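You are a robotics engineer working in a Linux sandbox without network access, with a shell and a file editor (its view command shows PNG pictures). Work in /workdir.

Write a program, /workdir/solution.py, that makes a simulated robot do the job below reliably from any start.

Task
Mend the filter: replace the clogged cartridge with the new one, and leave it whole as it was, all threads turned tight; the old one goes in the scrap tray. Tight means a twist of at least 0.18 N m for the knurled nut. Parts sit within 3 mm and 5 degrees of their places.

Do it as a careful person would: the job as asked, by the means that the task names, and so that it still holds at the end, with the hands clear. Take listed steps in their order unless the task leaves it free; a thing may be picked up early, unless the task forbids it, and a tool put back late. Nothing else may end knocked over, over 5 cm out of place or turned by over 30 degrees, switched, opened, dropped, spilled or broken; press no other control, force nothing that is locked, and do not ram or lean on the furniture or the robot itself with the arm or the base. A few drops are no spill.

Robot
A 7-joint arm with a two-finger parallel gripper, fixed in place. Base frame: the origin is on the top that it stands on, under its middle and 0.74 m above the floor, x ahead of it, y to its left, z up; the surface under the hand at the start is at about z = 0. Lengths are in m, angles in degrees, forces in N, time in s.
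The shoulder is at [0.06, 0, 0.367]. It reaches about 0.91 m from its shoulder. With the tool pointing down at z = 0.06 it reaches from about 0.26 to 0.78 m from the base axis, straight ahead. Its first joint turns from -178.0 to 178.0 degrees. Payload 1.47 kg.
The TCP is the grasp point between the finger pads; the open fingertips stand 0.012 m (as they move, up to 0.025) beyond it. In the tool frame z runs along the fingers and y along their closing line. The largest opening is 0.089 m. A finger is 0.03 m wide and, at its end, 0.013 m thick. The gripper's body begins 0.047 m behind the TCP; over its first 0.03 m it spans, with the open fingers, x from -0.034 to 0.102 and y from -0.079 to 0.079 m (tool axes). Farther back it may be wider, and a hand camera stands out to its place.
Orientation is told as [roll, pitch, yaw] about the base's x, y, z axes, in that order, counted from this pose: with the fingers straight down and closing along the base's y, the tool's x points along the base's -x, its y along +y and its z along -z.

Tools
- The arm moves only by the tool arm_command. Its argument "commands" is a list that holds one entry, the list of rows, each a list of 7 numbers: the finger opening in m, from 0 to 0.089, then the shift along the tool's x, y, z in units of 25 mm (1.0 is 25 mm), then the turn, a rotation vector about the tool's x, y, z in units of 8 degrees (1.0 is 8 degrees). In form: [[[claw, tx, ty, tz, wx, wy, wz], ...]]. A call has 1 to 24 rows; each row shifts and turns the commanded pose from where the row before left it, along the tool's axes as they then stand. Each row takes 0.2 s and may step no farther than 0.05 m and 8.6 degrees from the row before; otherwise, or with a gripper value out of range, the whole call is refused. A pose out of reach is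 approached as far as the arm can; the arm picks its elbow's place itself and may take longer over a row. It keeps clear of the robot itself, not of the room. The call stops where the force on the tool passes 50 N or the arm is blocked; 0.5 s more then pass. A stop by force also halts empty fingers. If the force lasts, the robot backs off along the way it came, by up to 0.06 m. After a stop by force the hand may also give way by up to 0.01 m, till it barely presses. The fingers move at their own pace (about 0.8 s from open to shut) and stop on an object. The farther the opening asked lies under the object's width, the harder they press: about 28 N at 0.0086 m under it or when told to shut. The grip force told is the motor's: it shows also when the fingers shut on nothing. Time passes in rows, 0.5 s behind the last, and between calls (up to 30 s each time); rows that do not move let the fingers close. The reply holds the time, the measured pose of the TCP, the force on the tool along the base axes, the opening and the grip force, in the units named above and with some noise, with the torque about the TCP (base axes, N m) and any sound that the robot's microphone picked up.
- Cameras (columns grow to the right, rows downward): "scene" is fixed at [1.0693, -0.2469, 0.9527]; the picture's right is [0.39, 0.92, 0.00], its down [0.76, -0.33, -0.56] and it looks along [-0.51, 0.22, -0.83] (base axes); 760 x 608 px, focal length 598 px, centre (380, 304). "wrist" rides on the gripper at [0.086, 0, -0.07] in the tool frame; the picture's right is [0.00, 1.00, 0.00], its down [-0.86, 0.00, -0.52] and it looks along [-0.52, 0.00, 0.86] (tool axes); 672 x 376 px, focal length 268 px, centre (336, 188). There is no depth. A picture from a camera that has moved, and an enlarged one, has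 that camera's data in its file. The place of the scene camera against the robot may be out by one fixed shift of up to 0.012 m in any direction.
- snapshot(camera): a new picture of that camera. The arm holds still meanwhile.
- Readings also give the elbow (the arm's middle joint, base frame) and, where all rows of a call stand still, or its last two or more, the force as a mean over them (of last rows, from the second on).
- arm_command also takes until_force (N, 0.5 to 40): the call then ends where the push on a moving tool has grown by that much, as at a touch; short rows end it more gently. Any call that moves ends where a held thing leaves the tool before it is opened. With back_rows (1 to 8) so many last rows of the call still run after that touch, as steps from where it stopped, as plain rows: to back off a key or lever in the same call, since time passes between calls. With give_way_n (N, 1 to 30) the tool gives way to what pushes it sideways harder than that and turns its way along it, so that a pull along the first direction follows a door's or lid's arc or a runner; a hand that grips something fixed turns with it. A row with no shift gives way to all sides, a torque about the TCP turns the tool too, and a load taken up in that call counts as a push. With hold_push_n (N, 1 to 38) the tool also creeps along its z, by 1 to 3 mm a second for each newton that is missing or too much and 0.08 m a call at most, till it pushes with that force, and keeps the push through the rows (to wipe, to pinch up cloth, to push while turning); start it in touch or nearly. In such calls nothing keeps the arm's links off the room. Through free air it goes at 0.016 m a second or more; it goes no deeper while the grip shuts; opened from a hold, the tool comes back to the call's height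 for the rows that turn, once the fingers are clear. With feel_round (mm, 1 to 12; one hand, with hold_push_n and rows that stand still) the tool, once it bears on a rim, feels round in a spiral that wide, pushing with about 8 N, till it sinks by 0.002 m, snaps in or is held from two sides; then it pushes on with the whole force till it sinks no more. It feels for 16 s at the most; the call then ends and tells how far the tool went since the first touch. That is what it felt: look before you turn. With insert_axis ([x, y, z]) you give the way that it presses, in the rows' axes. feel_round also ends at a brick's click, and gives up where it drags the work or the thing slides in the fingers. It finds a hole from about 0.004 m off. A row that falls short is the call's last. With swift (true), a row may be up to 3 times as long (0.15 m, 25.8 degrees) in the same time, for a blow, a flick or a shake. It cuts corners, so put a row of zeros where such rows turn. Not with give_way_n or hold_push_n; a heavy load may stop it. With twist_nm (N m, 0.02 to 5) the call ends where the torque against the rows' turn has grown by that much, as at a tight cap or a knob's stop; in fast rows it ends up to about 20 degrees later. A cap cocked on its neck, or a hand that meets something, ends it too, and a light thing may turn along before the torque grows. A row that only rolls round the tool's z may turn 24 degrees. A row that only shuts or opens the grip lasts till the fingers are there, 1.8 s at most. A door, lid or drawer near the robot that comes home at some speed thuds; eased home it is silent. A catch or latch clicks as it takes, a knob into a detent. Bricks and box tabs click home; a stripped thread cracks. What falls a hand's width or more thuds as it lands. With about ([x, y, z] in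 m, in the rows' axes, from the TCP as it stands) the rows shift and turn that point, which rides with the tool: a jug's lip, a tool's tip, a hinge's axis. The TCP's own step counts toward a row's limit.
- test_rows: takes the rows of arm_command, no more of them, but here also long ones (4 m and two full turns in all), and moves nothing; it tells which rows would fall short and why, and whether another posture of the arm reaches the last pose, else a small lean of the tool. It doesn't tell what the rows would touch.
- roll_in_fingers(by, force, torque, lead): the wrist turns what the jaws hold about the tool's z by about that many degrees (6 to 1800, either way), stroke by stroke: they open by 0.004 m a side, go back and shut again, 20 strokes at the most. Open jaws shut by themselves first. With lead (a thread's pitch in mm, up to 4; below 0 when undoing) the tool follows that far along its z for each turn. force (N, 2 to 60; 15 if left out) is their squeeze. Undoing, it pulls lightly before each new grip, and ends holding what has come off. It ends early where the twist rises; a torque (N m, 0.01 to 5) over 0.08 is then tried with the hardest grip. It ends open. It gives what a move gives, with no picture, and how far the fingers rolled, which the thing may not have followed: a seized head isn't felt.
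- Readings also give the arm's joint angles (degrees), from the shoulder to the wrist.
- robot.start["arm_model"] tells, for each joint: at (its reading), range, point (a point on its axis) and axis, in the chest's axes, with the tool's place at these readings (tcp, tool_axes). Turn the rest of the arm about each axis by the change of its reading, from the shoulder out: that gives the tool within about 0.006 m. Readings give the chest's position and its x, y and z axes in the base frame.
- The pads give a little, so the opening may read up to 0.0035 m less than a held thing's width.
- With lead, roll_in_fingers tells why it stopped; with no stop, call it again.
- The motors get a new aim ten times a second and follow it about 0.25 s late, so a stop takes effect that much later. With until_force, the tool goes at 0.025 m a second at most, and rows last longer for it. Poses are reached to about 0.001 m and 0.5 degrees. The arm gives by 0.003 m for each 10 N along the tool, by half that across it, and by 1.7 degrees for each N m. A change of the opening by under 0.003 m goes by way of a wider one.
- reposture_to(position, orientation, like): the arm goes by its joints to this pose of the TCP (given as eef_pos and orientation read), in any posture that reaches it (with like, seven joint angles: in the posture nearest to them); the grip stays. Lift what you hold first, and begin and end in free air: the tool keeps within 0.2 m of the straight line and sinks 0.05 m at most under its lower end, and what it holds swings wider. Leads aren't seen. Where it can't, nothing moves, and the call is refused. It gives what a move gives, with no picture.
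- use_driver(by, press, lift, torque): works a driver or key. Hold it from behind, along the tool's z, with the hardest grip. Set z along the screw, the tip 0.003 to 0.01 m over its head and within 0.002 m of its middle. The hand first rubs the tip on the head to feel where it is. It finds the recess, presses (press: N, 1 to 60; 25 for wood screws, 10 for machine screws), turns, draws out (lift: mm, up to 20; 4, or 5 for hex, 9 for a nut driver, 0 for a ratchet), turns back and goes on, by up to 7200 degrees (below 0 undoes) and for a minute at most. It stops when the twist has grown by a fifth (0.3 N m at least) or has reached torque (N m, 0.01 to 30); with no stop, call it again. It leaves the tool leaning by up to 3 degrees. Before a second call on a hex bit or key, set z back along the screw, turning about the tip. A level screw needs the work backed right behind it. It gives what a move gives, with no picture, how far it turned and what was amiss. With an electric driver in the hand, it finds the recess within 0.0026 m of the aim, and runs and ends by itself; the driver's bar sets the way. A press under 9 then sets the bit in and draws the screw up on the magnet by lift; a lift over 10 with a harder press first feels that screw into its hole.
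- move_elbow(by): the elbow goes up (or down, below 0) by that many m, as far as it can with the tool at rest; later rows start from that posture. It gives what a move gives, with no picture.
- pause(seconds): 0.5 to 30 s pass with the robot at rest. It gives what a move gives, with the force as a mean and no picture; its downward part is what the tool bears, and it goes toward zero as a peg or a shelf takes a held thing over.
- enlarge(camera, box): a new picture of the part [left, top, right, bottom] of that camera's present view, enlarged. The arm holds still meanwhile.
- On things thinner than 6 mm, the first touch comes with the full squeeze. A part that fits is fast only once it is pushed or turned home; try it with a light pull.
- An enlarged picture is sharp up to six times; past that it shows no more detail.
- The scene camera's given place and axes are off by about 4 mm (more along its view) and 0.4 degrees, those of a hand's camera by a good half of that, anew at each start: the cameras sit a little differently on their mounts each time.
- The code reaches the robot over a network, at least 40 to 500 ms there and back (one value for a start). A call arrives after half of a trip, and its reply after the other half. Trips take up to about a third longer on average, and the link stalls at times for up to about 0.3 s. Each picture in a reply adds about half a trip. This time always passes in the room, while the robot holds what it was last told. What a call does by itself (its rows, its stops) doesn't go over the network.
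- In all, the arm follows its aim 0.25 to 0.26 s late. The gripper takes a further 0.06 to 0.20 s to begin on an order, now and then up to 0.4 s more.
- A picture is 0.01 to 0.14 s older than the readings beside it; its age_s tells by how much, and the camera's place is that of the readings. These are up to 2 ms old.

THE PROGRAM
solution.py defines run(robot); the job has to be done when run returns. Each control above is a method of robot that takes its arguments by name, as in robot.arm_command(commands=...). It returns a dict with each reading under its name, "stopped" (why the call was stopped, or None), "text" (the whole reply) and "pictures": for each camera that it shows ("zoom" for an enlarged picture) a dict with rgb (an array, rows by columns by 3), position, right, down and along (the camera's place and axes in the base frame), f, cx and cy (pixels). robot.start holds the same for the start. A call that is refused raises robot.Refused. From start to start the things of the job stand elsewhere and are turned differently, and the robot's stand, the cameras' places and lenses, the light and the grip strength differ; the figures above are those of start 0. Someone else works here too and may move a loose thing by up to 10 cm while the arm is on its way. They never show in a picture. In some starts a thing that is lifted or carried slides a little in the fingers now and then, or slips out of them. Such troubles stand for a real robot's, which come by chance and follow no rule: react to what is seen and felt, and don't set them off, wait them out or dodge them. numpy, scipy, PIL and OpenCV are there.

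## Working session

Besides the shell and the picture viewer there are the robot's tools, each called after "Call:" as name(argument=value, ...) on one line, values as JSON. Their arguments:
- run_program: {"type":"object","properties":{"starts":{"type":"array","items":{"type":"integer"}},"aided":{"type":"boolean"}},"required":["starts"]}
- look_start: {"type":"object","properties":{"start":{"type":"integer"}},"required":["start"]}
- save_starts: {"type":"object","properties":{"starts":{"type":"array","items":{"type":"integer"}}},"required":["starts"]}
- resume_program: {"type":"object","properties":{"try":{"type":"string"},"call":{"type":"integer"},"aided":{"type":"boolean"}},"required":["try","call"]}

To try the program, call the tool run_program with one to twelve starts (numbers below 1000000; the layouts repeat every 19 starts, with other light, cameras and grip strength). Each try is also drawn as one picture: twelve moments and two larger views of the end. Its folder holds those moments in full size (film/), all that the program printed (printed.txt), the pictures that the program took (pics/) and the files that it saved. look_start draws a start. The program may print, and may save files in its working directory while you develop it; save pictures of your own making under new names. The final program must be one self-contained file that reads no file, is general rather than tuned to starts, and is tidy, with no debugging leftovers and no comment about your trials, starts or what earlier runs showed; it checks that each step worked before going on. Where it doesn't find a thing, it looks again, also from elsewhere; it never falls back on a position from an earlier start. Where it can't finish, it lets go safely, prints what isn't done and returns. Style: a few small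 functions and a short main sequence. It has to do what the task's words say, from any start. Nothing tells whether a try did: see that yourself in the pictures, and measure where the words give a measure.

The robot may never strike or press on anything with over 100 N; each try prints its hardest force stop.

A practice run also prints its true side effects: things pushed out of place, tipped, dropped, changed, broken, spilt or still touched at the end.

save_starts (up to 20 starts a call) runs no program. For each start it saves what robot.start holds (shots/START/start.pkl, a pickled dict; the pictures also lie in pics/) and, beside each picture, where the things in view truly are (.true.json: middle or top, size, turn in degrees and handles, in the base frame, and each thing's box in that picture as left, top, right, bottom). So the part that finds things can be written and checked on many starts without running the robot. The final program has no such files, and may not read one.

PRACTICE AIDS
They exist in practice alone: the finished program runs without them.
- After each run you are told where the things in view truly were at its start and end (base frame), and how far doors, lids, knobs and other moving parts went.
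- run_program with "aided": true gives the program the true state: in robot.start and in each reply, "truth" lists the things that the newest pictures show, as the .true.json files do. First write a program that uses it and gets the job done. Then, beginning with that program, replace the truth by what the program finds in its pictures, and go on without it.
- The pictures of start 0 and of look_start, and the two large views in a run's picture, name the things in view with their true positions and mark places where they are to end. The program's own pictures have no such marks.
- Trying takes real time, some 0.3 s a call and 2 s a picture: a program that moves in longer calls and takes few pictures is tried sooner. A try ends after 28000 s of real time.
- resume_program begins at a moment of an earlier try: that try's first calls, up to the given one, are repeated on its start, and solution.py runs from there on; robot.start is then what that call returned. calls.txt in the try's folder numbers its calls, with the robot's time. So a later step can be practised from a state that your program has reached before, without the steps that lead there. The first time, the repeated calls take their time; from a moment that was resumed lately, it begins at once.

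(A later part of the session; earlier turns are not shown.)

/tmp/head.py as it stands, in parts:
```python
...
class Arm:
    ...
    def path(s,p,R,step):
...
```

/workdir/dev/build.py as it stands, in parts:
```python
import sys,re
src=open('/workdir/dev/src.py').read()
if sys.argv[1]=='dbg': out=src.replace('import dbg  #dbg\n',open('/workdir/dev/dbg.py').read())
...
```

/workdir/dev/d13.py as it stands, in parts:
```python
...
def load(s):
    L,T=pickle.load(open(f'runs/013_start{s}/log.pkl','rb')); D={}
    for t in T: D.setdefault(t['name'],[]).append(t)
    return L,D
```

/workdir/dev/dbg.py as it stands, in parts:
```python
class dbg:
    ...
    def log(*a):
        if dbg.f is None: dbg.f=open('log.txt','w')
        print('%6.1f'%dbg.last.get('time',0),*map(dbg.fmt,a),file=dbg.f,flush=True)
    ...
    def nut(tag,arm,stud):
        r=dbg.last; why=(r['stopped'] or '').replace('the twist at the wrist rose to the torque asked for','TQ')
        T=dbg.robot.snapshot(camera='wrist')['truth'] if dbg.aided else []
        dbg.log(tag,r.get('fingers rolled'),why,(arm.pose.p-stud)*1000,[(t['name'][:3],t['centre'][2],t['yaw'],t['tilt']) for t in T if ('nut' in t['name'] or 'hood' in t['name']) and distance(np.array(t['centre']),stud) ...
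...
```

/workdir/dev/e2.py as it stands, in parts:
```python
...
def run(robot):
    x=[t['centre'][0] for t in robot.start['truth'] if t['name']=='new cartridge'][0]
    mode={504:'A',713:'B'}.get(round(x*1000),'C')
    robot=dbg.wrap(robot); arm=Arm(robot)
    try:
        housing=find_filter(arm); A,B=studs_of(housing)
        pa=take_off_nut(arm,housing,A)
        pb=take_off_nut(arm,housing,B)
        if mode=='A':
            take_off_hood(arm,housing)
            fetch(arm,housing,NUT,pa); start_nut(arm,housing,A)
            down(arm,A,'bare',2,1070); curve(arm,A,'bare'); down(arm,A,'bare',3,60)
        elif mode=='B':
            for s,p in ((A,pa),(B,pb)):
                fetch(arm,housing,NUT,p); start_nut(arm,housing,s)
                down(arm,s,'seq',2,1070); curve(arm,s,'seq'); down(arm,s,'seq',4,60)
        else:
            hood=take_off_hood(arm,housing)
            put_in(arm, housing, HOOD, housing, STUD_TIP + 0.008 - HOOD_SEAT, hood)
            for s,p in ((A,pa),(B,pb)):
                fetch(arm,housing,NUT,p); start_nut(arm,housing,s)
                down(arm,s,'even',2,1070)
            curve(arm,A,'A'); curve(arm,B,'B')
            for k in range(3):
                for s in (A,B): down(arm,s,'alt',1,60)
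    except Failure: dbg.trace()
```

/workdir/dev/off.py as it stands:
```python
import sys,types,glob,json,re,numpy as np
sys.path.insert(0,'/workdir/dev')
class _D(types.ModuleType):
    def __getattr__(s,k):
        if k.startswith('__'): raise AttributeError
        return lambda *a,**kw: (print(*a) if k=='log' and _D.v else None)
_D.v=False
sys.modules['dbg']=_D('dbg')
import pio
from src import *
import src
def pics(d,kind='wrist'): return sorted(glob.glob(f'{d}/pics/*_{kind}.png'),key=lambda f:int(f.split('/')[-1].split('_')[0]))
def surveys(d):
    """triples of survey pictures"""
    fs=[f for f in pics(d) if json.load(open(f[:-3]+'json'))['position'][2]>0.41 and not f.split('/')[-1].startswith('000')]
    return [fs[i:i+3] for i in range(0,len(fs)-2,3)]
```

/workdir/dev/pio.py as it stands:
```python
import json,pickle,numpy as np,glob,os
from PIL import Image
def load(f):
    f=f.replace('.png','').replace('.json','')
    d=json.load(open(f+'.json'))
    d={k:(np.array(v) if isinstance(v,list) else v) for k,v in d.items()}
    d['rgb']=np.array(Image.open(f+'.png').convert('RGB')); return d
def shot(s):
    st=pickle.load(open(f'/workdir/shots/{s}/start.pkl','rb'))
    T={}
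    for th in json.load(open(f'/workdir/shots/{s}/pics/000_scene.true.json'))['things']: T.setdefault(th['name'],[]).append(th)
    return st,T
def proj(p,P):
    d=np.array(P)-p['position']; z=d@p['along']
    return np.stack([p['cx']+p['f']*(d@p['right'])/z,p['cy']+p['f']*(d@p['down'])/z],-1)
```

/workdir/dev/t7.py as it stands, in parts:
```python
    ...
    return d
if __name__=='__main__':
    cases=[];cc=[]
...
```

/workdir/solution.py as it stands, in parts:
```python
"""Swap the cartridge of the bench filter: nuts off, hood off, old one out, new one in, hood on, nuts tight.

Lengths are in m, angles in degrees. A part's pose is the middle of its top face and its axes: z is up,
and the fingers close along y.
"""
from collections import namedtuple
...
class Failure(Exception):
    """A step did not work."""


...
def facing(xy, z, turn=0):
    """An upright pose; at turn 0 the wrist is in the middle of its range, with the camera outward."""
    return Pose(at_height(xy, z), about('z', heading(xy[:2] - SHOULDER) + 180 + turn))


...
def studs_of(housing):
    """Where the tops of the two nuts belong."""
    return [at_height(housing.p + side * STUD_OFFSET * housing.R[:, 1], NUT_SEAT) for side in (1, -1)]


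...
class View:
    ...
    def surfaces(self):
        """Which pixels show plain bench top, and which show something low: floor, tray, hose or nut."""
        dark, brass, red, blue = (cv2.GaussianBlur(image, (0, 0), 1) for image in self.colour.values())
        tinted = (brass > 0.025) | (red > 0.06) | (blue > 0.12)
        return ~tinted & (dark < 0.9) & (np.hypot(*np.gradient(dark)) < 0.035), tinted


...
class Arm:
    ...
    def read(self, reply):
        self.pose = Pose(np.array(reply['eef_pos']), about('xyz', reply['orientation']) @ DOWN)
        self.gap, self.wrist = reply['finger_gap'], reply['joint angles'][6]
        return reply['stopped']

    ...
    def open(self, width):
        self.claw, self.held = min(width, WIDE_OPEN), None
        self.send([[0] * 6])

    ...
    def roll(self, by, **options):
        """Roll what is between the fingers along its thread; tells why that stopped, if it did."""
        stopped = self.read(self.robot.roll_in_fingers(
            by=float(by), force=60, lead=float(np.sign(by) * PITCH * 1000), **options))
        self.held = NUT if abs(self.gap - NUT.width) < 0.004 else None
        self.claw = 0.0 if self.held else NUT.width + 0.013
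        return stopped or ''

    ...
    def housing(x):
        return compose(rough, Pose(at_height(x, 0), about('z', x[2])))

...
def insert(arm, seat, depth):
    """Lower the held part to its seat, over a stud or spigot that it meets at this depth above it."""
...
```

```bash
cd /workdir && cp dev/src.py dev/src_v1.py && cat > dev/src.py <<'E'
"""Swap the cartridge of the bench filter: nuts off, hood off, old one out, new one in, hood on, nuts tight.

Lengths are in m, angles in degrees. A part's pose is the middle of its top face and its axes: z leads
out of the top, and the fingers close along y.
"""
from collections import namedtuple
from functools import partial

import cv2
import numpy as np
from scipy.optimize import least_squares
from scipy.spatial import ConvexHull
from scipy.spatial.transform import Rotation

Pose = namedtuple('Pose', 'p R')
Solid = namedtuple('Solid', 'points tangents normals')
Part = namedtuple('Part', 'name colour contrast solids rests height radius size width grip')
Bench = namedtuple('Bench', 'housing views bare tall')

UP = np.array([0.0, 0.0, 1.0])
DOWN = np.diag([-1.0, 1.0, -1.0])
SHOULDER = np.array([0.06, 0.0])
WIDE_OPEN = 0.089
WRIST_BACK = 0.22
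WRIST_REACH = (0.215, 0.697)
HAND = np.array([(x, y, -0.047) for x in (-0.034, 0, 0.034) for y in (-0.079, -0.04, 0, 0.04, 0.079)]
                + [(x, y, -0.047) for x in (0.07, 0.102) for y in (-0.025, 0, 0.025)]
                + [(x, y, z) for x in (-0.045, 0.045) for y in (-0.05, 0, 0.05) for z in (-0.1, -0.15, -0.2, -0.25)])
TURNS = np.arange(-110, 111, 10)
LEANS = np.arange(-30, 31, 5)
CELL = 0.003
GRID = np.stack(np.meshgrid(*[np.arange(-0.96, 0.96, CELL)] * 2), -1)

TRAY_SIZE = (0.125, 0.16)
TRAY_FLOOR = 0.004
STUD_OFFSET = 0.064
STUD_TIP = 0.145
SPIGOT_TIP = 0.042
CARTRIDGE_SEAT = 0.1
HOOD_SEAT = 0.125
NUT_SEAT = 0.141
THREAD_LENGTH = 0.006
PITCH = 0.001
TIGHT = 0.3
TRIES = 10
import dbg  #dbg


class Failure(Exception):
    """A step did not work."""


# ---------------------------------------------------------------- geometry

def about(axis, angle):
    return turned(np.multiply.outer(angle, np.eye(3)['xyz'.index(axis)]))


def turned(vector):
    return Rotation.from_rotvec(vector.reshape(-1, 3), degrees=True).as_matrix().reshape(*vector.shape, 3)


def turn_vector(R):
    return Rotation.from_matrix(R).as_rotvec(degrees=True)


def wrap(angle, period=360):
    return (angle + period / 2) % period - period / 2


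def heading(v):
    return np.degrees(np.arctan2(v[..., 1], v[..., 0]))


def distance(a, b):
    return np.linalg.norm(a[..., :2] - b[..., :2], axis=-1)


def at_height(xy, z):
    return np.concatenate([xy[..., :2], np.full_like(xy[..., :1], z)], -1)


def raised(pose, by):
    return Pose(pose.p + by * UP, pose.R)


def compose(a, b):
    return Pose(a.p + a.R @ b.p, a.R @ b.R)


def inverse(pose):
    return Pose(-pose.p @ pose.R, pose.R.T)


def facing(xy, z, turn=0):
    """An upright pose; at turn 0 the wrist is in the middle of its range, with the camera outward."""
    return Pose(at_height(xy, z), about('z', heading(xy[..., :2] - SHOULDER) + 180 + turn))


def turn_of(pose):
    return wrap(heading(pose.R[:, 1]) - heading(pose.p[:2] - SHOULDER) + 90)


def tilt_of(pose):
    return np.degrees(np.arccos(np.clip(pose.R[2, 2], -1, 1)))


def within_reach(xy, near=0.27, far=0.66):
    radius = distance(xy, SHOULDER)
    return SHOULDER + (xy[:2] - SHOULDER) * np.clip(radius, near, far) / radius


# ---------------------------------------------------------------- the parts

def prism(corners, top, bottom, covered=None):
    """The edges of an upright prism; an edge on the covered level shows only from the side of its normal."""
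    rim = np.concatenate([np.linspace(a, b, 1 + int(distance(a, b) / 0.0024), endpoint=False)
                          for a, b in zip(corners, np.roll(corners, -1, 0))])
    points = np.r_[at_height(rim, top), at_height(rim, bottom)]
    tangents = np.tile(at_height(np.roll(rim, -1, 0) - np.roll(rim, 1, 0), 0), (2, 1))
    return Solid(points, tangents, np.cross(tangents, UP) * (points[:, 2:] == covered))


def disc(radius, top, bottom, covered=None):
    return prism(radius * about('z', np.linspace(0, 360, int(radius / 0.0003), endpoint=False))[:, 0],
                 top, bottom, covered)


def rests(levels, yaws, radius, step, rolls):
    """The ways a part comes to rest: upright with its top on these levels, or on its side."""
    lying = [about('z', yaw) @ about('y', 90) @ about('z', roll) for yaw in range(0, 360, step) for roll in rolls]
    return [(level, about('z', yaws)) for level in levels] + [(radius, lying)]


NUT = Part('nut', 'brass', 0.06, [disc(0.0136, -0.0005, -0.01), disc(0.0078, -0.01, -0.0157)],
           rests((0.014, 0.022, 0.144, 0.155), [0], 0.014, 30, [0]),
           height=0.016, radius=0.014, size=0.035, width=0.028, grip=-0.004)
NEW = Part('new cartridge', 'dark', 0.3, [disc(0.0249, 0, -0.008, -0.008), disc(0.0249, -0.062, -0.07, -0.062)],
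           rests((0.072, 0.104), [0], 0.026, 12, [0]),
           height=0.07, radius=0.025, size=0.07, width=0.05, grip=-0.011)
OLD = NEW._replace(name='clogged cartridge')
BAR = np.array([(1, 1), (-1, 1), (-1, -1), (1, -1)]) * (0.0139, 0.078)
HOOD = Part('hood', 'dark', 0.3, [disc(0.0384, 0, -0.0087), prism(BAR, 0, -0.008), disc(0.013, 0.0235, 0)],
            rests((0.095, 0.125, 0.153), range(0, 180, 8), 0.038, 10, (-25, 0, 25)),
            height=0.095, radius=0.038, size=0.1, width=0.026, grip=0.013)


def studs_of(housing):
    """Where the tops of the two nuts belong."""
    return [at_height(housing.p + side * STUD_OFFSET * housing.R[:, 1], NUT_SEAT) for side in (1, -1)]


def depth_of(part, R):
    """How far the part reaches below the middle of its top face in this attitude."""
    return part.height * max(0, R[2, 2]) + part.radius * np.hypot(R[0, 2], R[1, 2])


def grasp_of(part, pose, lean=0):
    """The tool's pose that holds the part, leaning about the closing line, with the fingertips off the ground."""
    R = pose.R @ about('y', lean) @ DOWN
    pad = pose.p + (part.grip + 0.007 * abs(np.sin(np.radians(lean)))) * pose.R[:, 2]
    lowest = pose.p[2] - depth_of(part, pose.R) + 0.002 + 0.008 * abs(R[2, 2]) + 0.015 * abs(R[2, 0])
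    return Pose(at_height(pad, max(pad[2], lowest)) - 0.016 * R[:, 2], R)


# ---------------------------------------------------------------- pictures

class View:
    """One picture: its camera and its colour channels, which are NaN where the hand is in the way."""

    def __init__(self, picture, white=None, mount=np.zeros(6)):
        rgb = picture['rgb'].astype('f4')
        self.rgb = picture['rgb']  #dbg
        if white is None:
            middle = rgb[:len(rgb) * 2 // 3, rgb.shape[1] // 3:-rgb.shape[1] // 3]
            white = np.median(middle[middle.sum(2) >= np.percentile(middle.sum(2), 65)], 0)
        r, g, b = (rgb / white / 3).transpose(2, 0, 1).copy()
        total = r + g + b + 0.05
        self.white = white
        self.colour = dict(dark=-np.log(total), brass=np.clip((g - b) / total, 0, 0.2),
                           red=(r - 2 * g + b) / total, blue=(b - r) / total)
        self.f = picture['f']
        self.centre = np.array([picture['cx'], picture['cy']]) - 0.5
        axes = np.array([picture['right'], picture['down'], picture['along']]).T
        self.told = Pose(np.array(picture['position']), turned(turn_vector(axes)))
        self.remount(mount)

    def remount(self, mount):
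        self.p, self.R = compose(self.told, Pose(mount[:3], turned(mount[3:])))
        return self

    def project(self, points):
        d = (points - self.p) @ self.R
        return self.centre + self.f * d[..., :2] / np.maximum(d[..., 2:], 1e-4)

    def scale(self, point):
        return self.f / np.linalg.norm(point - self.p)

    def hide(self, points):
        for image in self.colour.values():
            cv2.fillConvexPoly(image, cv2.convexHull(np.clip(self.project(points), -3e4, 3e4).astype('i4')), np.nan)

    def plan(self, image, z):
        """The image as seen from above on the level z."""
        return sample(image.astype('f4'), self.project(at_height(GRID, z)))

    def surfaces(self):
        """Which pixels show plain bench top, and which show something low: floor, tray, hose or nut."""
        dark, brass, red, blue = (blurred(image, 1) for image in self.colour.values())
        tinted = (brass > 0.025) | (red > 0.06) | (blue > 0.12)
        return ~tinted & (dark < 0.9) & (np.hypot(*np.gradient(dark)) < 0.035), tinted


def sample(image, uv):
    return cv2.remap(image, uv.astype('f4'), None, cv2.INTER_LINEAR, borderValue=np.nan)


def blurred(image, pixels):
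    return cv2.GaussianBlur(image, (0, 0), max(0.7, pixels))


def outline(view, part, pose):
    """The points that bound the part in the view, in its own axes, and the outward direction in the picture."""
    def pixels(points):
        return view.project(pose.p + points @ pose.R.T)

    points, tangents, normals = (np.concatenate(field) for field in zip(*part.solids))
    along = pixels(points + 0.01 * tangents) - pixels(points)
    across = along[:, ::-1] * [-1, 1] / np.linalg.norm(along, axis=1)[:, None]
    hulls = [ConvexHull(pixels(solid.points)).equations for solid in part.solids]
    probes = pixels(points) + np.multiply.outer([-1, 1], across) * 0.0001 * view.scale(pose.p)
    behind, ahead = np.any([(probes @ hull[:, :2].T + hull[:, 2]).max(2) < 0 for hull in hulls], 0)
    keep = (behind != ahead) & ((((view.p - pose.p) @ pose.R - points) * normals).sum(1) >= 0)
    return points[keep], np.where(behind[:, None], across, -across)[keep]


def standing_out(view, part, spots, R):
    """By how much most of the part's outline stands out, if it is at each of the spots in the attitude R."""
    middle = spots.mean(0)
    points, outward = outline(view, part, Pose(middle, R))
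    some = np.linspace(0, len(points) - 1, 32).astype(int)
    uv, step = view.project(spots[:, None] + points[some] @ R.T), outward[some] * 0.004 * view.scale(middle)
    image = view.colour[part.colour]
    return np.sort(np.nan_to_num(sample(image, uv - step) - sample(image, uv + step)), 1)[:, 5:19].mean(1)


def search(views, part, spots, ways=None):
    """The poses in which the part seems to rest on these spots, the likeliest first."""
    found = []
    for z, attitudes in ways or part.rests:
        tops = at_height(spots, z)
        shades = np.fmax.reduce([[sample(view.colour[part.colour], view.project(tops + shift)[:, None])[:, 0]
                                  for view in views] for shift in 0.7 * part.radius * about('z', range(0, 360, 72))[:, 0]])
        tops = tops[np.fmin.reduce(shades) > part.contrast]
        tiles = np.floor(tops[:, :2] / 0.15) @ [1, 100] * (len(spots) > 1000)
        for group in (tops[tiles == tile] for tile in np.unique(tiles)):
            for R in attitudes:
                scores = np.sort([standing_out(view, part, group, R) for view in views], 0)[-2:].mean(0)
                found += [(scores[i], Pose(group[i], R)) for i in np.flatnonzero(scores > part.contrast / 2)]
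    found.sort(key=lambda hit: -hit[0])
    dbg.hits(found)  #dbg
    return [pose for _, pose in found]


def distinct(poses, same, count):
    kept = []
    for pose in poses:
        if len(kept) < count and not any(same(pose, other) for other in kept):
            kept.append(pose)
    return kept


def edges(view, part, pose, reach):
    """The outline's points that have an edge within reach, its pixel and direction, and how many were in view."""
    points, across = outline(view, part, pose)
    uv, reach = view.project(pose.p + points @ pose.R.T), max(2, reach * view.scale(pose.p))
    steps = np.linspace(-reach, reach, 41)
    shades = sample(blurred(view.colour[part.colour], reach / 12), uv[:, None] + across[:, None] * steps[:, None])
    fall = np.nan_to_num(-np.gradient(shades, axis=1))
    k = fall[:, 1:-1].argmax(1) + 1
    a, b, c = (fall[np.arange(len(k)), k + d] for d in (-1, 0, 1))
    shift = steps[k] + (steps[1] - steps[0]) * 0.5 * (a - c) / np.minimum(a - 2 * b + c, -1e-9)
    sharp = (b > a) & (b > c) & (b > 0.2 * np.percentile(b, 75))
    shown = max(np.isfinite(shades[:, 20]).sum(), 0.6 * len(points))
    return points[sharp], (uv + across * shift[:, None])[sharp], across[sharp], shown


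def fit(views, part, guess, spread):
    """Move the part's outline onto the pictures' edges; gives the share of the outline that fits, and the pose.

    spread is how far the pose may stray from the guess: three shifts and three turns in the part's axes.
    """
    def placed(x):
        return compose(guess, Pose(x[:3], turned(x[3:])))

    def miss(x):
        p, R = placed(x)
        return np.concatenate([((view.project(p + points @ R.T) - goal) * across).sum(1) / view.scale(p)
                               for view, (points, goal, across, _) in zip(views, found)])

    x, spread = np.zeros(6), np.maximum(spread, 1e-6)
    for reach in (0.007, 0.005, 0.003, 0.002, 0.0012):
        found = [edges(view, part, placed(x), reach) for view in views]
        x = least_squares(lambda x: np.r_[np.arcsinh(miss(x) * 3 / reach), x / spread], x,
                          x_scale=spread, ftol=1e-4).x
    return np.sum(abs(miss(x)) < 0.0006) / sum(shown for *_, shown in found), placed(x)


def best_fit(views, part, guesses, spread):
    share, pose = max((fit(views, part, guess, spread) for guess in guesses), key=lambda found: found[0])
    dbg.fit(views, part, guesses[0], pose, share)  #dbg
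    return share, pose


def is_clogged(view, pose):
    """Whether the cartridge's pleats are brown."""
    points = pose.p + disc(0.023, -0.025, -0.045).points @ pose.R.T
    nearest = points[np.argsort(np.linalg.norm(points - view.p, axis=1))[:40]]
    dbg.log('  pleats', np.nanmedian(sample(view.colour['blue'], view.project(nearest)[None])))  #dbg
    return np.nanmedian(sample(view.colour['blue'], view.project(nearest)[None])) < -0.15


def shows_collar(view, pose):
    """Whether the nut's upper face bears the collar, which belongs underneath."""
    rings = np.multiply.outer(about('z', range(0, 360, 10))[:, 0], np.linspace(0.0065, 0.012, 12)).swapaxes(1, 2)
    shades = sample(view.colour['dark'], view.project(pose.p + rings @ pose.R.T))
    dbg.log('  collar', np.nanpercentile(np.ptp(shades, axis=1), 60))  #dbg
    return np.nanpercentile(np.ptp(shades, axis=1), 60) > 0.2


def recognise(views, part, guess):
    """The part's pose in close views of the place where it is thought to be, or None."""
    ways = [way for way in part.rests if abs(way[0] - guess.p[2]) < 0.045]
    starts = distinct(search(views, part, GRID[distance(GRID, guess.p) < 0.02], ways),
                      lambda a, b: np.array_equal(a.R, b.R) and a.p[2] == b.p[2], 7)
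    share, pose = best_fit(views, part, [guess, *starts], [0.008, 0.008, 0.008, 10, 10, 10])
    if share < 0.62 or (part in (NEW, OLD) and any(is_clogged(view, pose) for view in views) != (part is OLD)):
        return None
    if part is NUT and tilt_of(pose) < 25 and all(shows_collar(view, pose) for view in views):
        return compose(pose, Pose(-0.0105 * UP, DOWN))
    return pose
E
python3 - <<'E'
import re
s=open('/workdir/dev/src.py').read()
s=s.replace("(part in (NEW, OLD) and any(","('cartridge' in part.name and any(")
open('/workdir/dev/src.py','w').write(s)
E
cat > dev/t9.py <<'E'
import sys,pickle,time; sys.path.insert(0,'/workdir/dev')
from off import *
from multiprocessing import Pool
def mask(view,tool,gap=.089):
    inner, tip = gap / 2, np.interp(gap, [0.04, WIDE_OPEN], [0.027, 0.015])
    for side in (-1, 1):
        finger = [(x, side * y, z) for x in (-0.018, 0.018) for y, z in ((inner, tip), (inner + 0.017, tip), (inner, -0.02), (0.083, -0.045))]
        view.hide(tool[0] + finger @ tool[1].T)
    return view
R=[(f,r) for f in sorted(glob.glob('/workdir/runs/02[12]_start*/data.pkl')) for r in pickle.load(open(f,'rb'))]
def one(i):
    f,r=R[i]; t=r['t']; part=NUT if 'nut' in t['name'] else HOOD if 'hood' in t['name'] else OLD if 'clog' in t['name'] else NEW
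    W=[mask(View(p,r['white'],r['mount']),tool) for p,tool in r['wide']]; C=[mask(View(p,r['white'],r['mount']),tool) for p,tool in r['close']][::2]
    c=np.array(t['centre']); H={}
    src.dbg.hits=lambda f: H.update({id(p):s for s,p in f}); L=[]; src.dbg.log=lambda *a: L.append('%s %.2f'%(a[0].strip(),a[1])); src.dbg.fit=lambda v,p,g,pose,share: L.append('share %.2f'%share)
    t0=time.time(); G=GRID[::4//3+0,::1]; spots=GRID[(distance(GRID,c)<.25)&(distance(GRID,SHOULDER)>.2)]
    hits=distinct(search(W,part,spots),lambda a,b: distance(a.p,b.p)<part.size*.7,4); t1=time.time()
    mid=lambda p: p.p-p.R[:,2]*{'n':.008,'h':.0355}.get(part.name[0] if part is not NEW else 'c',.035)
    out='%2d %s %s z%.3f t%3d | '%(i,f[14:-9].replace('_start','-'),t['name'][:4],c[2],t['tilt'])+' '.join('%.2f/%d'%(H[id(h)],1000*np.linalg.norm(mid(h)-c)) for h in hits)+' %.1fs'%(t1-t0)
    h=min(hits,key=lambda h: np.linalg.norm(mid(h)-c)) if hits else None
    if h:
        p=recognise(C,part,h); out+=' | '+('None' if p is None else 'err %.1f tilt %.0f'%(1000*np.linalg.norm(mid(p)-c),tilt_of(p)))+' '+' '.join(L)+' %.1fs'%(time.time()-t1)
    return out
if __name__=='__main__':
    with Pool(2) as P:
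        for o in P.imap(one,[int(a) for a in sys.argv[1:]] or range(len(R))): print(o,flush=True)
E
OMP_NUM_THREADS=1 OPENBLAS_NUM_THREADS=1 python3 dev/t9.py 2>&1 | tail -50
```

```text
 0 021-1 knur z0.014 t 90 | 0.18/188 0.16/0 0.04/223 0.9s | err 0.5 tilt 89 share 0.81 1.6s
 1 021-1 knur z0.014 t 90 | 0.14/2 0.04/106 0.04/57 0.9s | err 1.0 tilt 90 share 0.87 1.6s
 2 021-12 knur z0.149 t 31 | 0.20/3 0.18/129 0.8s | err 2.1 tilt 2 share 0.71 collar 0.29 collar 0.08 0.9s
 3 021-15 knur z0.133 t  0 | 0.20/35 0.20/3 0.7s | err 0.6 tilt 2 share 0.94 collar 0.03 0.5s
 4 021-15 knur z0.139 t  0 | 0.20/3 0.20/126 0.7s | err 0.7 tilt 2 share 0.93 collar 0.03 0.6s
 5 021-3 knur z0.008 t180 | 0.16/2 0.04/285 0.6s | err 2.9 tilt 165 share 0.92 collar 0.86 collar 1.03 1.6s
 6 021-3 filt z0.058 t 65 | 0.17/73 0.16/218 73.5s | None share 0.23 1.6s
 7 021-3 clog z0.025 t 90 | 0.82/183 0.59/1 0.53/1 10.7s | err 1.0 tilt 90 share 0.73 pleats -0.31 1.0s
 8 021-5 knur z0.008 t180 | 0.11/2 0.05/178 0.05/202 0.9s | err 2.5 tilt 165 share 0.76 collar 0.79 collar 0.56 1.4s
 9 021-5 knur z0.008 t180 | 0.17/257 0.09/6 1.0s | err 1.0 tilt 172 share 0.78 collar 1.08 collar 1.04 1.4s
10 021-5 filt z0.090 t  0 | 0.38/1 68.9s | err 1.1 tilt 0 share 0.88 1.4s
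11 021-5 filt z0.117 t 41 | 0.34/30 69.1s | None share 0.34 1.5s
12 021-5 clog z0.024 t 91 | 0.54/2 0.40/3 9.0s | err 0.7 tilt 91 share 0.67 pleats -0.32 1.0s
13 021-5 new  z0.025 t 90 | 0.58/1 0.56/3 0.19/221 0.17/211 8.9s | None share 0.54 1.0s
14 021-8 knur z0.016 t180 | 0.19/170 0.15/2 0.6s | None share 0.61 1.3s
15 021-9 knur z0.139 t  0 | 0.20/3 0.19/125 0.4s | err 1.0 tilt 2 share 0.95 collar 0.05 0.4s
16 021-9 knur z0.008 t180 | 0.16/226 0.10/2 0.05/142 0.04/201 0.7s | err 2.0 tilt 165 share 0.94 collar 0.99 collar 0.57 1.4s
17 021-9 clog z0.025 t 90 | 0.67/1 0.64/1 9.2s | err 0.5 tilt 90 share 0.73 pleats -0.32 0.8s
18 021-9 new  z0.030 t 99 | 0.77/258 0.35/4 0.29/4 6.5s | None share 0.36 0.8s
19 022-20 knur z0.008 t180 | 0.11/285 0.08/6 0.04/109 0.04/99 0.8s | err 1.2 tilt 166 share 0.95 collar 0.58 collar 1.10 1.7s
20 022-20 knur z0.008 t180 | 0.17/2 0.8s | err 1.4 tilt 165 share 0.93 collar 0.95 collar 1.00 1.4s
21 022-20 filt z0.038 t 89 | 0.49/4 58.6s | err 1.2 tilt 89 share 0.70 2.4s
22 022-22 new  z0.025 t 90 | 0.47/1 0.43/2 7.3s | err 0.3 tilt 89 share 0.63 pleats 0.00 pleats 0.00 0.9s
23 022-24 knur z0.008 t180 | 0.18/279 0.13/2 0.7s | err 0.8 tilt 179 share 0.86 collar 0.86 collar 0.81 1.3s
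24 022-24 knur z0.008 t180 | 0.18/179 0.14/2 0.8s | err 1.8 tilt 166 share 0.91 collar 0.94 collar 0.50 1.2s
25 022-27 knur z0.008 t180 | 0.18/2 0.8s | err 0.9 tilt 176 share 0.87 collar 1.08 collar 1.07 1.3s
26 022-31 knur z0.014 t 90 | 0.18/249 0.14/3 0.8s | err 1.2 tilt 93 share 0.81 1.2s
27 022-31 new  z0.024 t 90 | 0.59/2 0.56/3 0.31/198 0.26/206 8.9s | None share 0.61 0.9s
28 022-33 knur z0.008 t180 | 0.19/183 0.17/2 0.8s | err 2.1 tilt 166 share 0.74 collar 0.78 collar 0.70 1.4s
29 022-33 knur z0.008 t180 | 0.16/2 0.05/112 0.03/249 0.03/143 0.8s | err 2.4 tilt 165 share 0.95 collar 0.49 collar 1.39 1.3s
30 022-33 new  z0.041 t 50 | 0.32/15 0.29/16 0.23/212 0.16/183 8.0s | None share 0.39 1.1s
```

```bash
cd /workdir && ls && ls dev && wc -l dev/src.py dev/src_v1.py dev/dbg.py && cat dev/src.py
```

```text
dev
pics
runs
shots
solution.py
start0
build.py
d13.py
dbg.py
draw.py
e1.py
e2.py
e3.py
e4.py
lib0.py
mont.py
off.py
pio.py
src.py
src_v1.py
t1.py
t2.py
t3.py
t4.py
t5.py
t6.py
t7.py
t8.py
t9.py
tq.py
v0.py
vis.py
  341 dev/src.py
  863 dev/src_v1.py
   68 dev/dbg.py
 1272 total
"""Swap the cartridge of the bench filter: nuts off, hood off, old one out, new one in, hood on, nuts tight.

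Lengths are in m, angles in degrees. A part's pose is the middle of its top face and its axes: z leads
out of the top, and the fingers close along y.
"""
from collections import namedtuple
from functools import partial

import cv2
import numpy as np
from scipy.optimize import least_squares
from scipy.spatial import ConvexHull
from scipy.spatial.transform import Rotation

Pose = namedtuple('Pose', 'p R')
Solid = namedtuple('Solid', 'points tangents normals')
Part = namedtuple('Part', 'name colour contrast solids rests height radius size width grip')
Bench = namedtuple('Bench', 'housing views bare tall')

UP = np.array([0.0, 0.0, 1.0])
DOWN = np.diag([-1.0, 1.0, -1.0])
SHOULDER = np.array([0.06, 0.0])
WIDE_OPEN = 0.089
WRIST_BACK = 0.22
WRIST_REACH = (0.215, 0.697)
HAND = np.array([(x, y, -0.047) for x in (-0.034, 0, 0.034) for y in (-0.079, -0.04, 0, 0.04, 0.079)]
                + [(x, y, -0.047) for x in (0.07, 0.102) for y in (-0.025, 0, 0.025)]
                + [(x, y, z) for x in (-0.045, 0.045) for y in (-0.05, 0, 0.05) for z in (-0.1, -0.15, -0.2, -0.25)])
TURNS = np.arange(-110, 111, 10)
LEANS = np.arange(-30, 31, 5)
CELL = 0.003
GRID = np.stack(np.meshgrid(*[np.arange(-0.96, 0.96, CELL)] * 2), -1)

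TRAY_SIZE = (0.125, 0.16)
TRAY_FLOOR = 0.004
STUD_OFFSET = 0.064
STUD_TIP = 0.145
SPIGOT_TIP = 0.042
CARTRIDGE_SEAT = 0.1
HOOD_SEAT = 0.125
NUT_SEAT = 0.141
THREAD_LENGTH = 0.006
PITCH = 0.001
TIGHT = 0.3
TRIES = 10
import dbg  #dbg


class Failure(Exception):
    """A step did not work."""


# ---------------------------------------------------------------- geometry

def about(axis, angle):
    return turned(np.multiply.outer(angle, np.eye(3)['xyz'.index(axis)]))


def turned(vector):
    return Rotation.from_rotvec(vector.reshape(-1, 3), degrees=True).as_matrix().reshape(*vector.shape, 3)


def turn_vector(R):
    return Rotation.from_matrix(R).as_rotvec(degrees=True)


def wrap(angle, period=360):
    return (angle + period / 2) % period - period / 2


def heading(v):
    return np.degrees(np.arctan2(v[..., 1], v[..., 0]))


def distance(a, b):
    return np.linalg.norm(a[..., :2] - b[..., :2], axis=-1)


def at_height(xy, z):
    return np.concatenate([xy[..., :2], np.full_like(xy[..., :1], z)], -1)


def raised(pose, by):
    return Pose(pose.p + by * UP, pose.R)


def compose(a, b):
    return Pose(a.p + a.R @ b.p, a.R @ b.R)


def inverse(pose):
    return Pose(-pose.p @ pose.R, pose.R.T)


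def facing(xy, z, turn=0):
    """An upright pose; at turn 0 the wrist is in the middle of its range, with the camera outward."""
    return Pose(at_height(xy, z), about('z', heading(xy[..., :2] - SHOULDER) + 180 + turn))


def turn_of(pose):
    return wrap(heading(pose.R[:, 1]) - heading(pose.p[:2] - SHOULDER) + 90)


def tilt_of(pose):
    return np.degrees(np.arccos(np.clip(pose.R[2, 2], -1, 1)))


def within_reach(xy, near=0.27, far=0.66):
    radius = distance(xy, SHOULDER)
    return SHOULDER + (xy[:2] - SHOULDER) * np.clip(radius, near, far) / radius


# ---------------------------------------------------------------- the parts

def prism(corners, top, bottom, covered=None):
    """The edges of an upright prism; an edge on the covered level shows only from the side of its normal."""
    rim = np.concatenate([np.linspace(a, b, 1 + int(distance(a, b) / 0.0024), endpoint=False)
                          for a, b in zip(corners, np.roll(corners, -1, 0))])
    points = np.r_[at_height(rim, top), at_height(rim, bottom)]
    tangents = np.tile(at_height(np.roll(rim, -1, 0) - np.roll(rim, 1, 0), 0), (2, 1))
    return Solid(points, tangents, np.cross(tangents, UP) * (points[:, 2:] == covered))


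def disc(radius, top, bottom, covered=None):
    return prism(radius * about('z', np.linspace(0, 360, int(radius / 0.0003), endpoint=False))[:, 0],
                 top, bottom, covered)


def rests(levels, yaws, radius, step, rolls):
    """The ways a part comes to rest: upright with its top on these levels, or on its side."""
    lying = [about('z', yaw) @ about('y', 90) @ about('z', roll) for yaw in range(0, 360, step) for roll in rolls]
    return [(level, about('z', yaws)) for level in levels] + [(radius, lying)]


NUT = Part('nut', 'brass', 0.06, [disc(0.0136, -0.0005, -0.01), disc(0.0078, -0.01, -0.0157)],
           rests((0.014, 0.022, 0.144, 0.155), [0], 0.014, 30, [0]),
           height=0.016, radius=0.014, size=0.035, width=0.028, grip=-0.004)
NEW = Part('new cartridge', 'dark', 0.3, [disc(0.0249, 0, -0.008, -0.008), disc(0.0249, -0.062, -0.07, -0.062)],
           rests((0.072, 0.104), [0], 0.026, 12, [0]),
           height=0.07, radius=0.025, size=0.07, width=0.05, grip=-0.011)
OLD = NEW._replace(name='clogged cartridge')
BAR = np.array([(1, 1), (-1, 1), (-1, -1), (1, -1)]) * (0.0139, 0.078)
HOOD = Part('hood', 'dark', 0.3, [disc(0.0384, 0, -0.0087), prism(BAR, 0, -0.008), disc(0.013, 0.0235, 0)],
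            rests((0.095, 0.125, 0.153), range(0, 180, 8), 0.038, 10, (-25, 0, 25)),
            height=0.095, radius=0.038, size=0.1, width=0.026, grip=0.013)


def studs_of(housing):
    """Where the tops of the two nuts belong."""
    return [at_height(housing.p + side * STUD_OFFSET * housing.R[:, 1], NUT_SEAT) for side in (1, -1)]


def depth_of(part, R):
    """How far the part reaches below the middle of its top face in this attitude."""
    return part.height * max(0, R[2, 2]) + part.radius * np.hypot(R[0, 2], R[1, 2])


def grasp_of(part, pose, lean=0):
    """The tool's pose that holds the part, leaning about the closing line, with the fingertips off the ground."""
    R = pose.R @ about('y', lean) @ DOWN
    pad = pose.p + (part.grip + 0.007 * abs(np.sin(np.radians(lean)))) * pose.R[:, 2]
    lowest = pose.p[2] - depth_of(part, pose.R) + 0.002 + 0.008 * abs(R[2, 2]) + 0.015 * abs(R[2, 0])
    return Pose(at_height(pad, max(pad[2], lowest)) - 0.016 * R[:, 2], R)


# ---------------------------------------------------------------- pictures

class View:
    """One picture: its camera and its colour channels, which are NaN where the hand is in the way."""

    def __init__(self, picture, white=None, mount=np.zeros(6)):
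        rgb = picture['rgb'].astype('f4')
        self.rgb = picture['rgb']  #dbg
        if white is None:
            middle = rgb[:len(rgb) * 2 // 3, rgb.shape[1] // 3:-rgb.shape[1] // 3]
            white = np.median(middle[middle.sum(2) >= np.percentile(middle.sum(2), 65)], 0)
        r, g, b = (rgb / white / 3).transpose(2, 0, 1).copy()
        total = r + g + b + 0.05
        self.white = white
        self.colour = dict(dark=-np.log(total), brass=np.clip((g - b) / total, 0, 0.2),
                           red=(r - 2 * g + b) / total, blue=(b - r) / total)
        self.f = picture['f']
        self.centre = np.array([picture['cx'], picture['cy']]) - 0.5
        axes = np.array([picture['right'], picture['down'], picture['along']]).T
        self.told = Pose(np.array(picture['position']), turned(turn_vector(axes)))
        self.remount(mount)

    def remount(self, mount):
        self.p, self.R = compose(self.told, Pose(mount[:3], turned(mount[3:])))
        return self

    def project(self, points):
        d = (points - self.p) @ self.R
        return self.centre + self.f * d[..., :2] / np.maximum(d[..., 2:], 1e-4)

    def scale(self, point):
        return self.f / np.linalg.norm(point - self.p)

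    def hide(self, points):
        for image in self.colour.values():
            cv2.fillConvexPoly(image, cv2.convexHull(np.clip(self.project(points), -3e4, 3e4).astype('i4')), np.nan)

    def plan(self, image, z):
        """The image as seen from above on the level z."""
        return sample(image.astype('f4'), self.project(at_height(GRID, z)))

    def surfaces(self):
        """Which pixels show plain bench top, and which show something low: floor, tray, hose or nut."""
        dark, brass, red, blue = (blurred(image, 1) for image in self.colour.values())
        tinted = (brass > 0.025) | (red > 0.06) | (blue > 0.12)
        return ~tinted & (dark < 0.9) & (np.hypot(*np.gradient(dark)) < 0.035), tinted


def sample(image, uv):
    return cv2.remap(image, uv.astype('f4'), None, cv2.INTER_LINEAR, borderValue=np.nan)


def blurred(image, pixels):
    return cv2.GaussianBlur(image, (0, 0), max(0.7, pixels))


def outline(view, part, pose):
    """The points that bound the part in the view, in its own axes, and the outward direction in the picture."""
    def pixels(points):
        return view.project(pose.p + points @ pose.R.T)

    points, tangents, normals = (np.concatenate(field) for field in zip(*part.solids))
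    along = pixels(points + 0.01 * tangents) - pixels(points)
    across = along[:, ::-1] * [-1, 1] / np.linalg.norm(along, axis=1)[:, None]
    hulls = [ConvexHull(pixels(solid.points)).equations for solid in part.solids]
    probes = pixels(points) + np.multiply.outer([-1, 1], across) * 0.0001 * view.scale(pose.p)
    behind, ahead = np.any([(probes @ hull[:, :2].T + hull[:, 2]).max(2) < 0 for hull in hulls], 0)
    keep = (behind != ahead) & ((((view.p - pose.p) @ pose.R - points) * normals).sum(1) >= 0)
    return points[keep], np.where(behind[:, None], across, -across)[keep]


def standing_out(view, part, spots, R):
    """By how much most of the part's outline stands out, if it is at each of the spots in the attitude R."""
    middle = spots.mean(0)
    points, outward = outline(view, part, Pose(middle, R))
    some = np.linspace(0, len(points) - 1, 32).astype(int)
    uv, step = view.project(spots[:, None] + points[some] @ R.T), outward[some] * 0.004 * view.scale(middle)
    image = view.colour[part.colour]
    return np.sort(np.nan_to_num(sample(image, uv - step) - sample(image, uv + step)), 1)[:, 5:19].mean(1)


def search(views, part, spots, ways=None):
    """The poses in which the part seems to rest on these spots, the likeliest first."""
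    found = []
    for z, attitudes in ways or part.rests:
        tops = at_height(spots, z)
        shades = np.fmax.reduce([[sample(view.colour[part.colour], view.project(tops + shift)[:, None])[:, 0]
                                  for view in views] for shift in 0.7 * part.radius * about('z', range(0, 360, 72))[:, 0]])
        tops = tops[np.fmin.reduce(shades) > part.contrast]
        tiles = np.floor(tops[:, :2] / 0.15) @ [1, 100] * (len(spots) > 1000)
        for group in (tops[tiles == tile] for tile in np.unique(tiles)):
            for R in attitudes:
                scores = np.sort([standing_out(view, part, group, R) for view in views], 0)[-2:].mean(0)
                found += [(scores[i], Pose(group[i], R)) for i in np.flatnonzero(scores > part.contrast / 2)]
    found.sort(key=lambda hit: -hit[0])
    dbg.hits(found)  #dbg
    return [pose for _, pose in found]


def distinct(poses, same, count):
    kept = []
    for pose in poses:
        if len(kept) < count and not any(same(pose, other) for other in kept):
            kept.append(pose)
    return kept


def edges(view, part, pose, reach):
    """The outline's points that have an edge within reach, its pixel and direction, and how many were in view."""
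    points, across = outline(view, part, pose)
    uv, reach = view.project(pose.p + points @ pose.R.T), max(2, reach * view.scale(pose.p))
    steps = np.linspace(-reach, reach, 41)
    shades = sample(blurred(view.colour[part.colour], reach / 12), uv[:, None] + across[:, None] * steps[:, None])
    fall = np.nan_to_num(-np.gradient(shades, axis=1))
    k = fall[:, 1:-1].argmax(1) + 1
    a, b, c = (fall[np.arange(len(k)), k + d] for d in (-1, 0, 1))
    shift = steps[k] + (steps[1] - steps[0]) * 0.5 * (a - c) / np.minimum(a - 2 * b + c, -1e-9)
    sharp = (b > a) & (b > c) & (b > 0.2 * np.percentile(b, 75))
    shown = max(np.isfinite(shades[:, 20]).sum(), 0.6 * len(points))
    return points[sharp], (uv + across * shift[:, None])[sharp], across[sharp], shown


def fit(views, part, guess, spread):
    """Move the part's outline onto the pictures' edges; gives the share of the outline that fits, and the pose.

    spread is how far the pose may stray from the guess: three shifts and three turns in the part's axes.
    """
    def placed(x):
        return compose(guess, Pose(x[:3], turned(x[3:])))

    def miss(x):
        p, R = placed(x)
        return np.concatenate([((view.project(p + points @ R.T) - goal) * across).sum(1) / view.scale(p)
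                               for view, (points, goal, across, _) in zip(views, found)])

    x, spread = np.zeros(6), np.maximum(spread, 1e-6)
    for reach in (0.007, 0.005, 0.003, 0.002, 0.0012):
        found = [edges(view, part, placed(x), reach) for view in views]
        x = least_squares(lambda x: np.r_[np.arcsinh(miss(x) * 3 / reach), x / spread], x,
                          x_scale=spread, ftol=1e-4).x
    return np.sum(abs(miss(x)) < 0.0006) / sum(shown for *_, shown in found), placed(x)


def best_fit(views, part, guesses, spread):
    share, pose = max((fit(views, part, guess, spread) for guess in guesses), key=lambda found: found[0])
    dbg.fit(views, part, guesses[0], pose, share)  #dbg
    return share, pose


def is_clogged(view, pose):
    """Whether the cartridge's pleats are brown."""
    points = pose.p + disc(0.023, -0.025, -0.045).points @ pose.R.T
    nearest = points[np.argsort(np.linalg.norm(points - view.p, axis=1))[:40]]
    dbg.log('  pleats', np.nanmedian(sample(view.colour['blue'], view.project(nearest)[None])))  #dbg
    return np.nanmedian(sample(view.colour['blue'], view.project(nearest)[None])) < -0.15


def shows_collar(view, pose):
    """Whether the nut's upper face bears the collar, which belongs underneath."""
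    rings = np.multiply.outer(about('z', range(0, 360, 10))[:, 0], np.linspace(0.0065, 0.012, 12)).swapaxes(1, 2)
    shades = sample(view.colour['dark'], view.project(pose.p + rings @ pose.R.T))
    dbg.log('  collar', np.nanpercentile(np.ptp(shades, axis=1), 60))  #dbg
    return np.nanpercentile(np.ptp(shades, axis=1), 60) > 0.2


def recognise(views, part, guess):
    """The part's pose in close views of the place where it is thought to be, or None."""
    ways = [way for way in part.rests if abs(way[0] - guess.p[2]) < 0.045]
    starts = distinct(search(views, part, GRID[distance(GRID, guess.p) < 0.02], ways),
                      lambda a, b: np.array_equal(a.R, b.R) and a.p[2] == b.p[2], 7)
    share, pose = best_fit(views, part, [guess, *starts], [0.008, 0.008, 0.008, 10, 10, 10])
    if share < 0.62 or ('cartridge' in part.name and any(is_clogged(view, pose) for view in views) != (part is OLD)):
        return None
    if part is NUT and tilt_of(pose) < 25 and all(shows_collar(view, pose) for view in views):
        return compose(pose, Pose(-0.0105 * UP, DOWN))
    return pose
```

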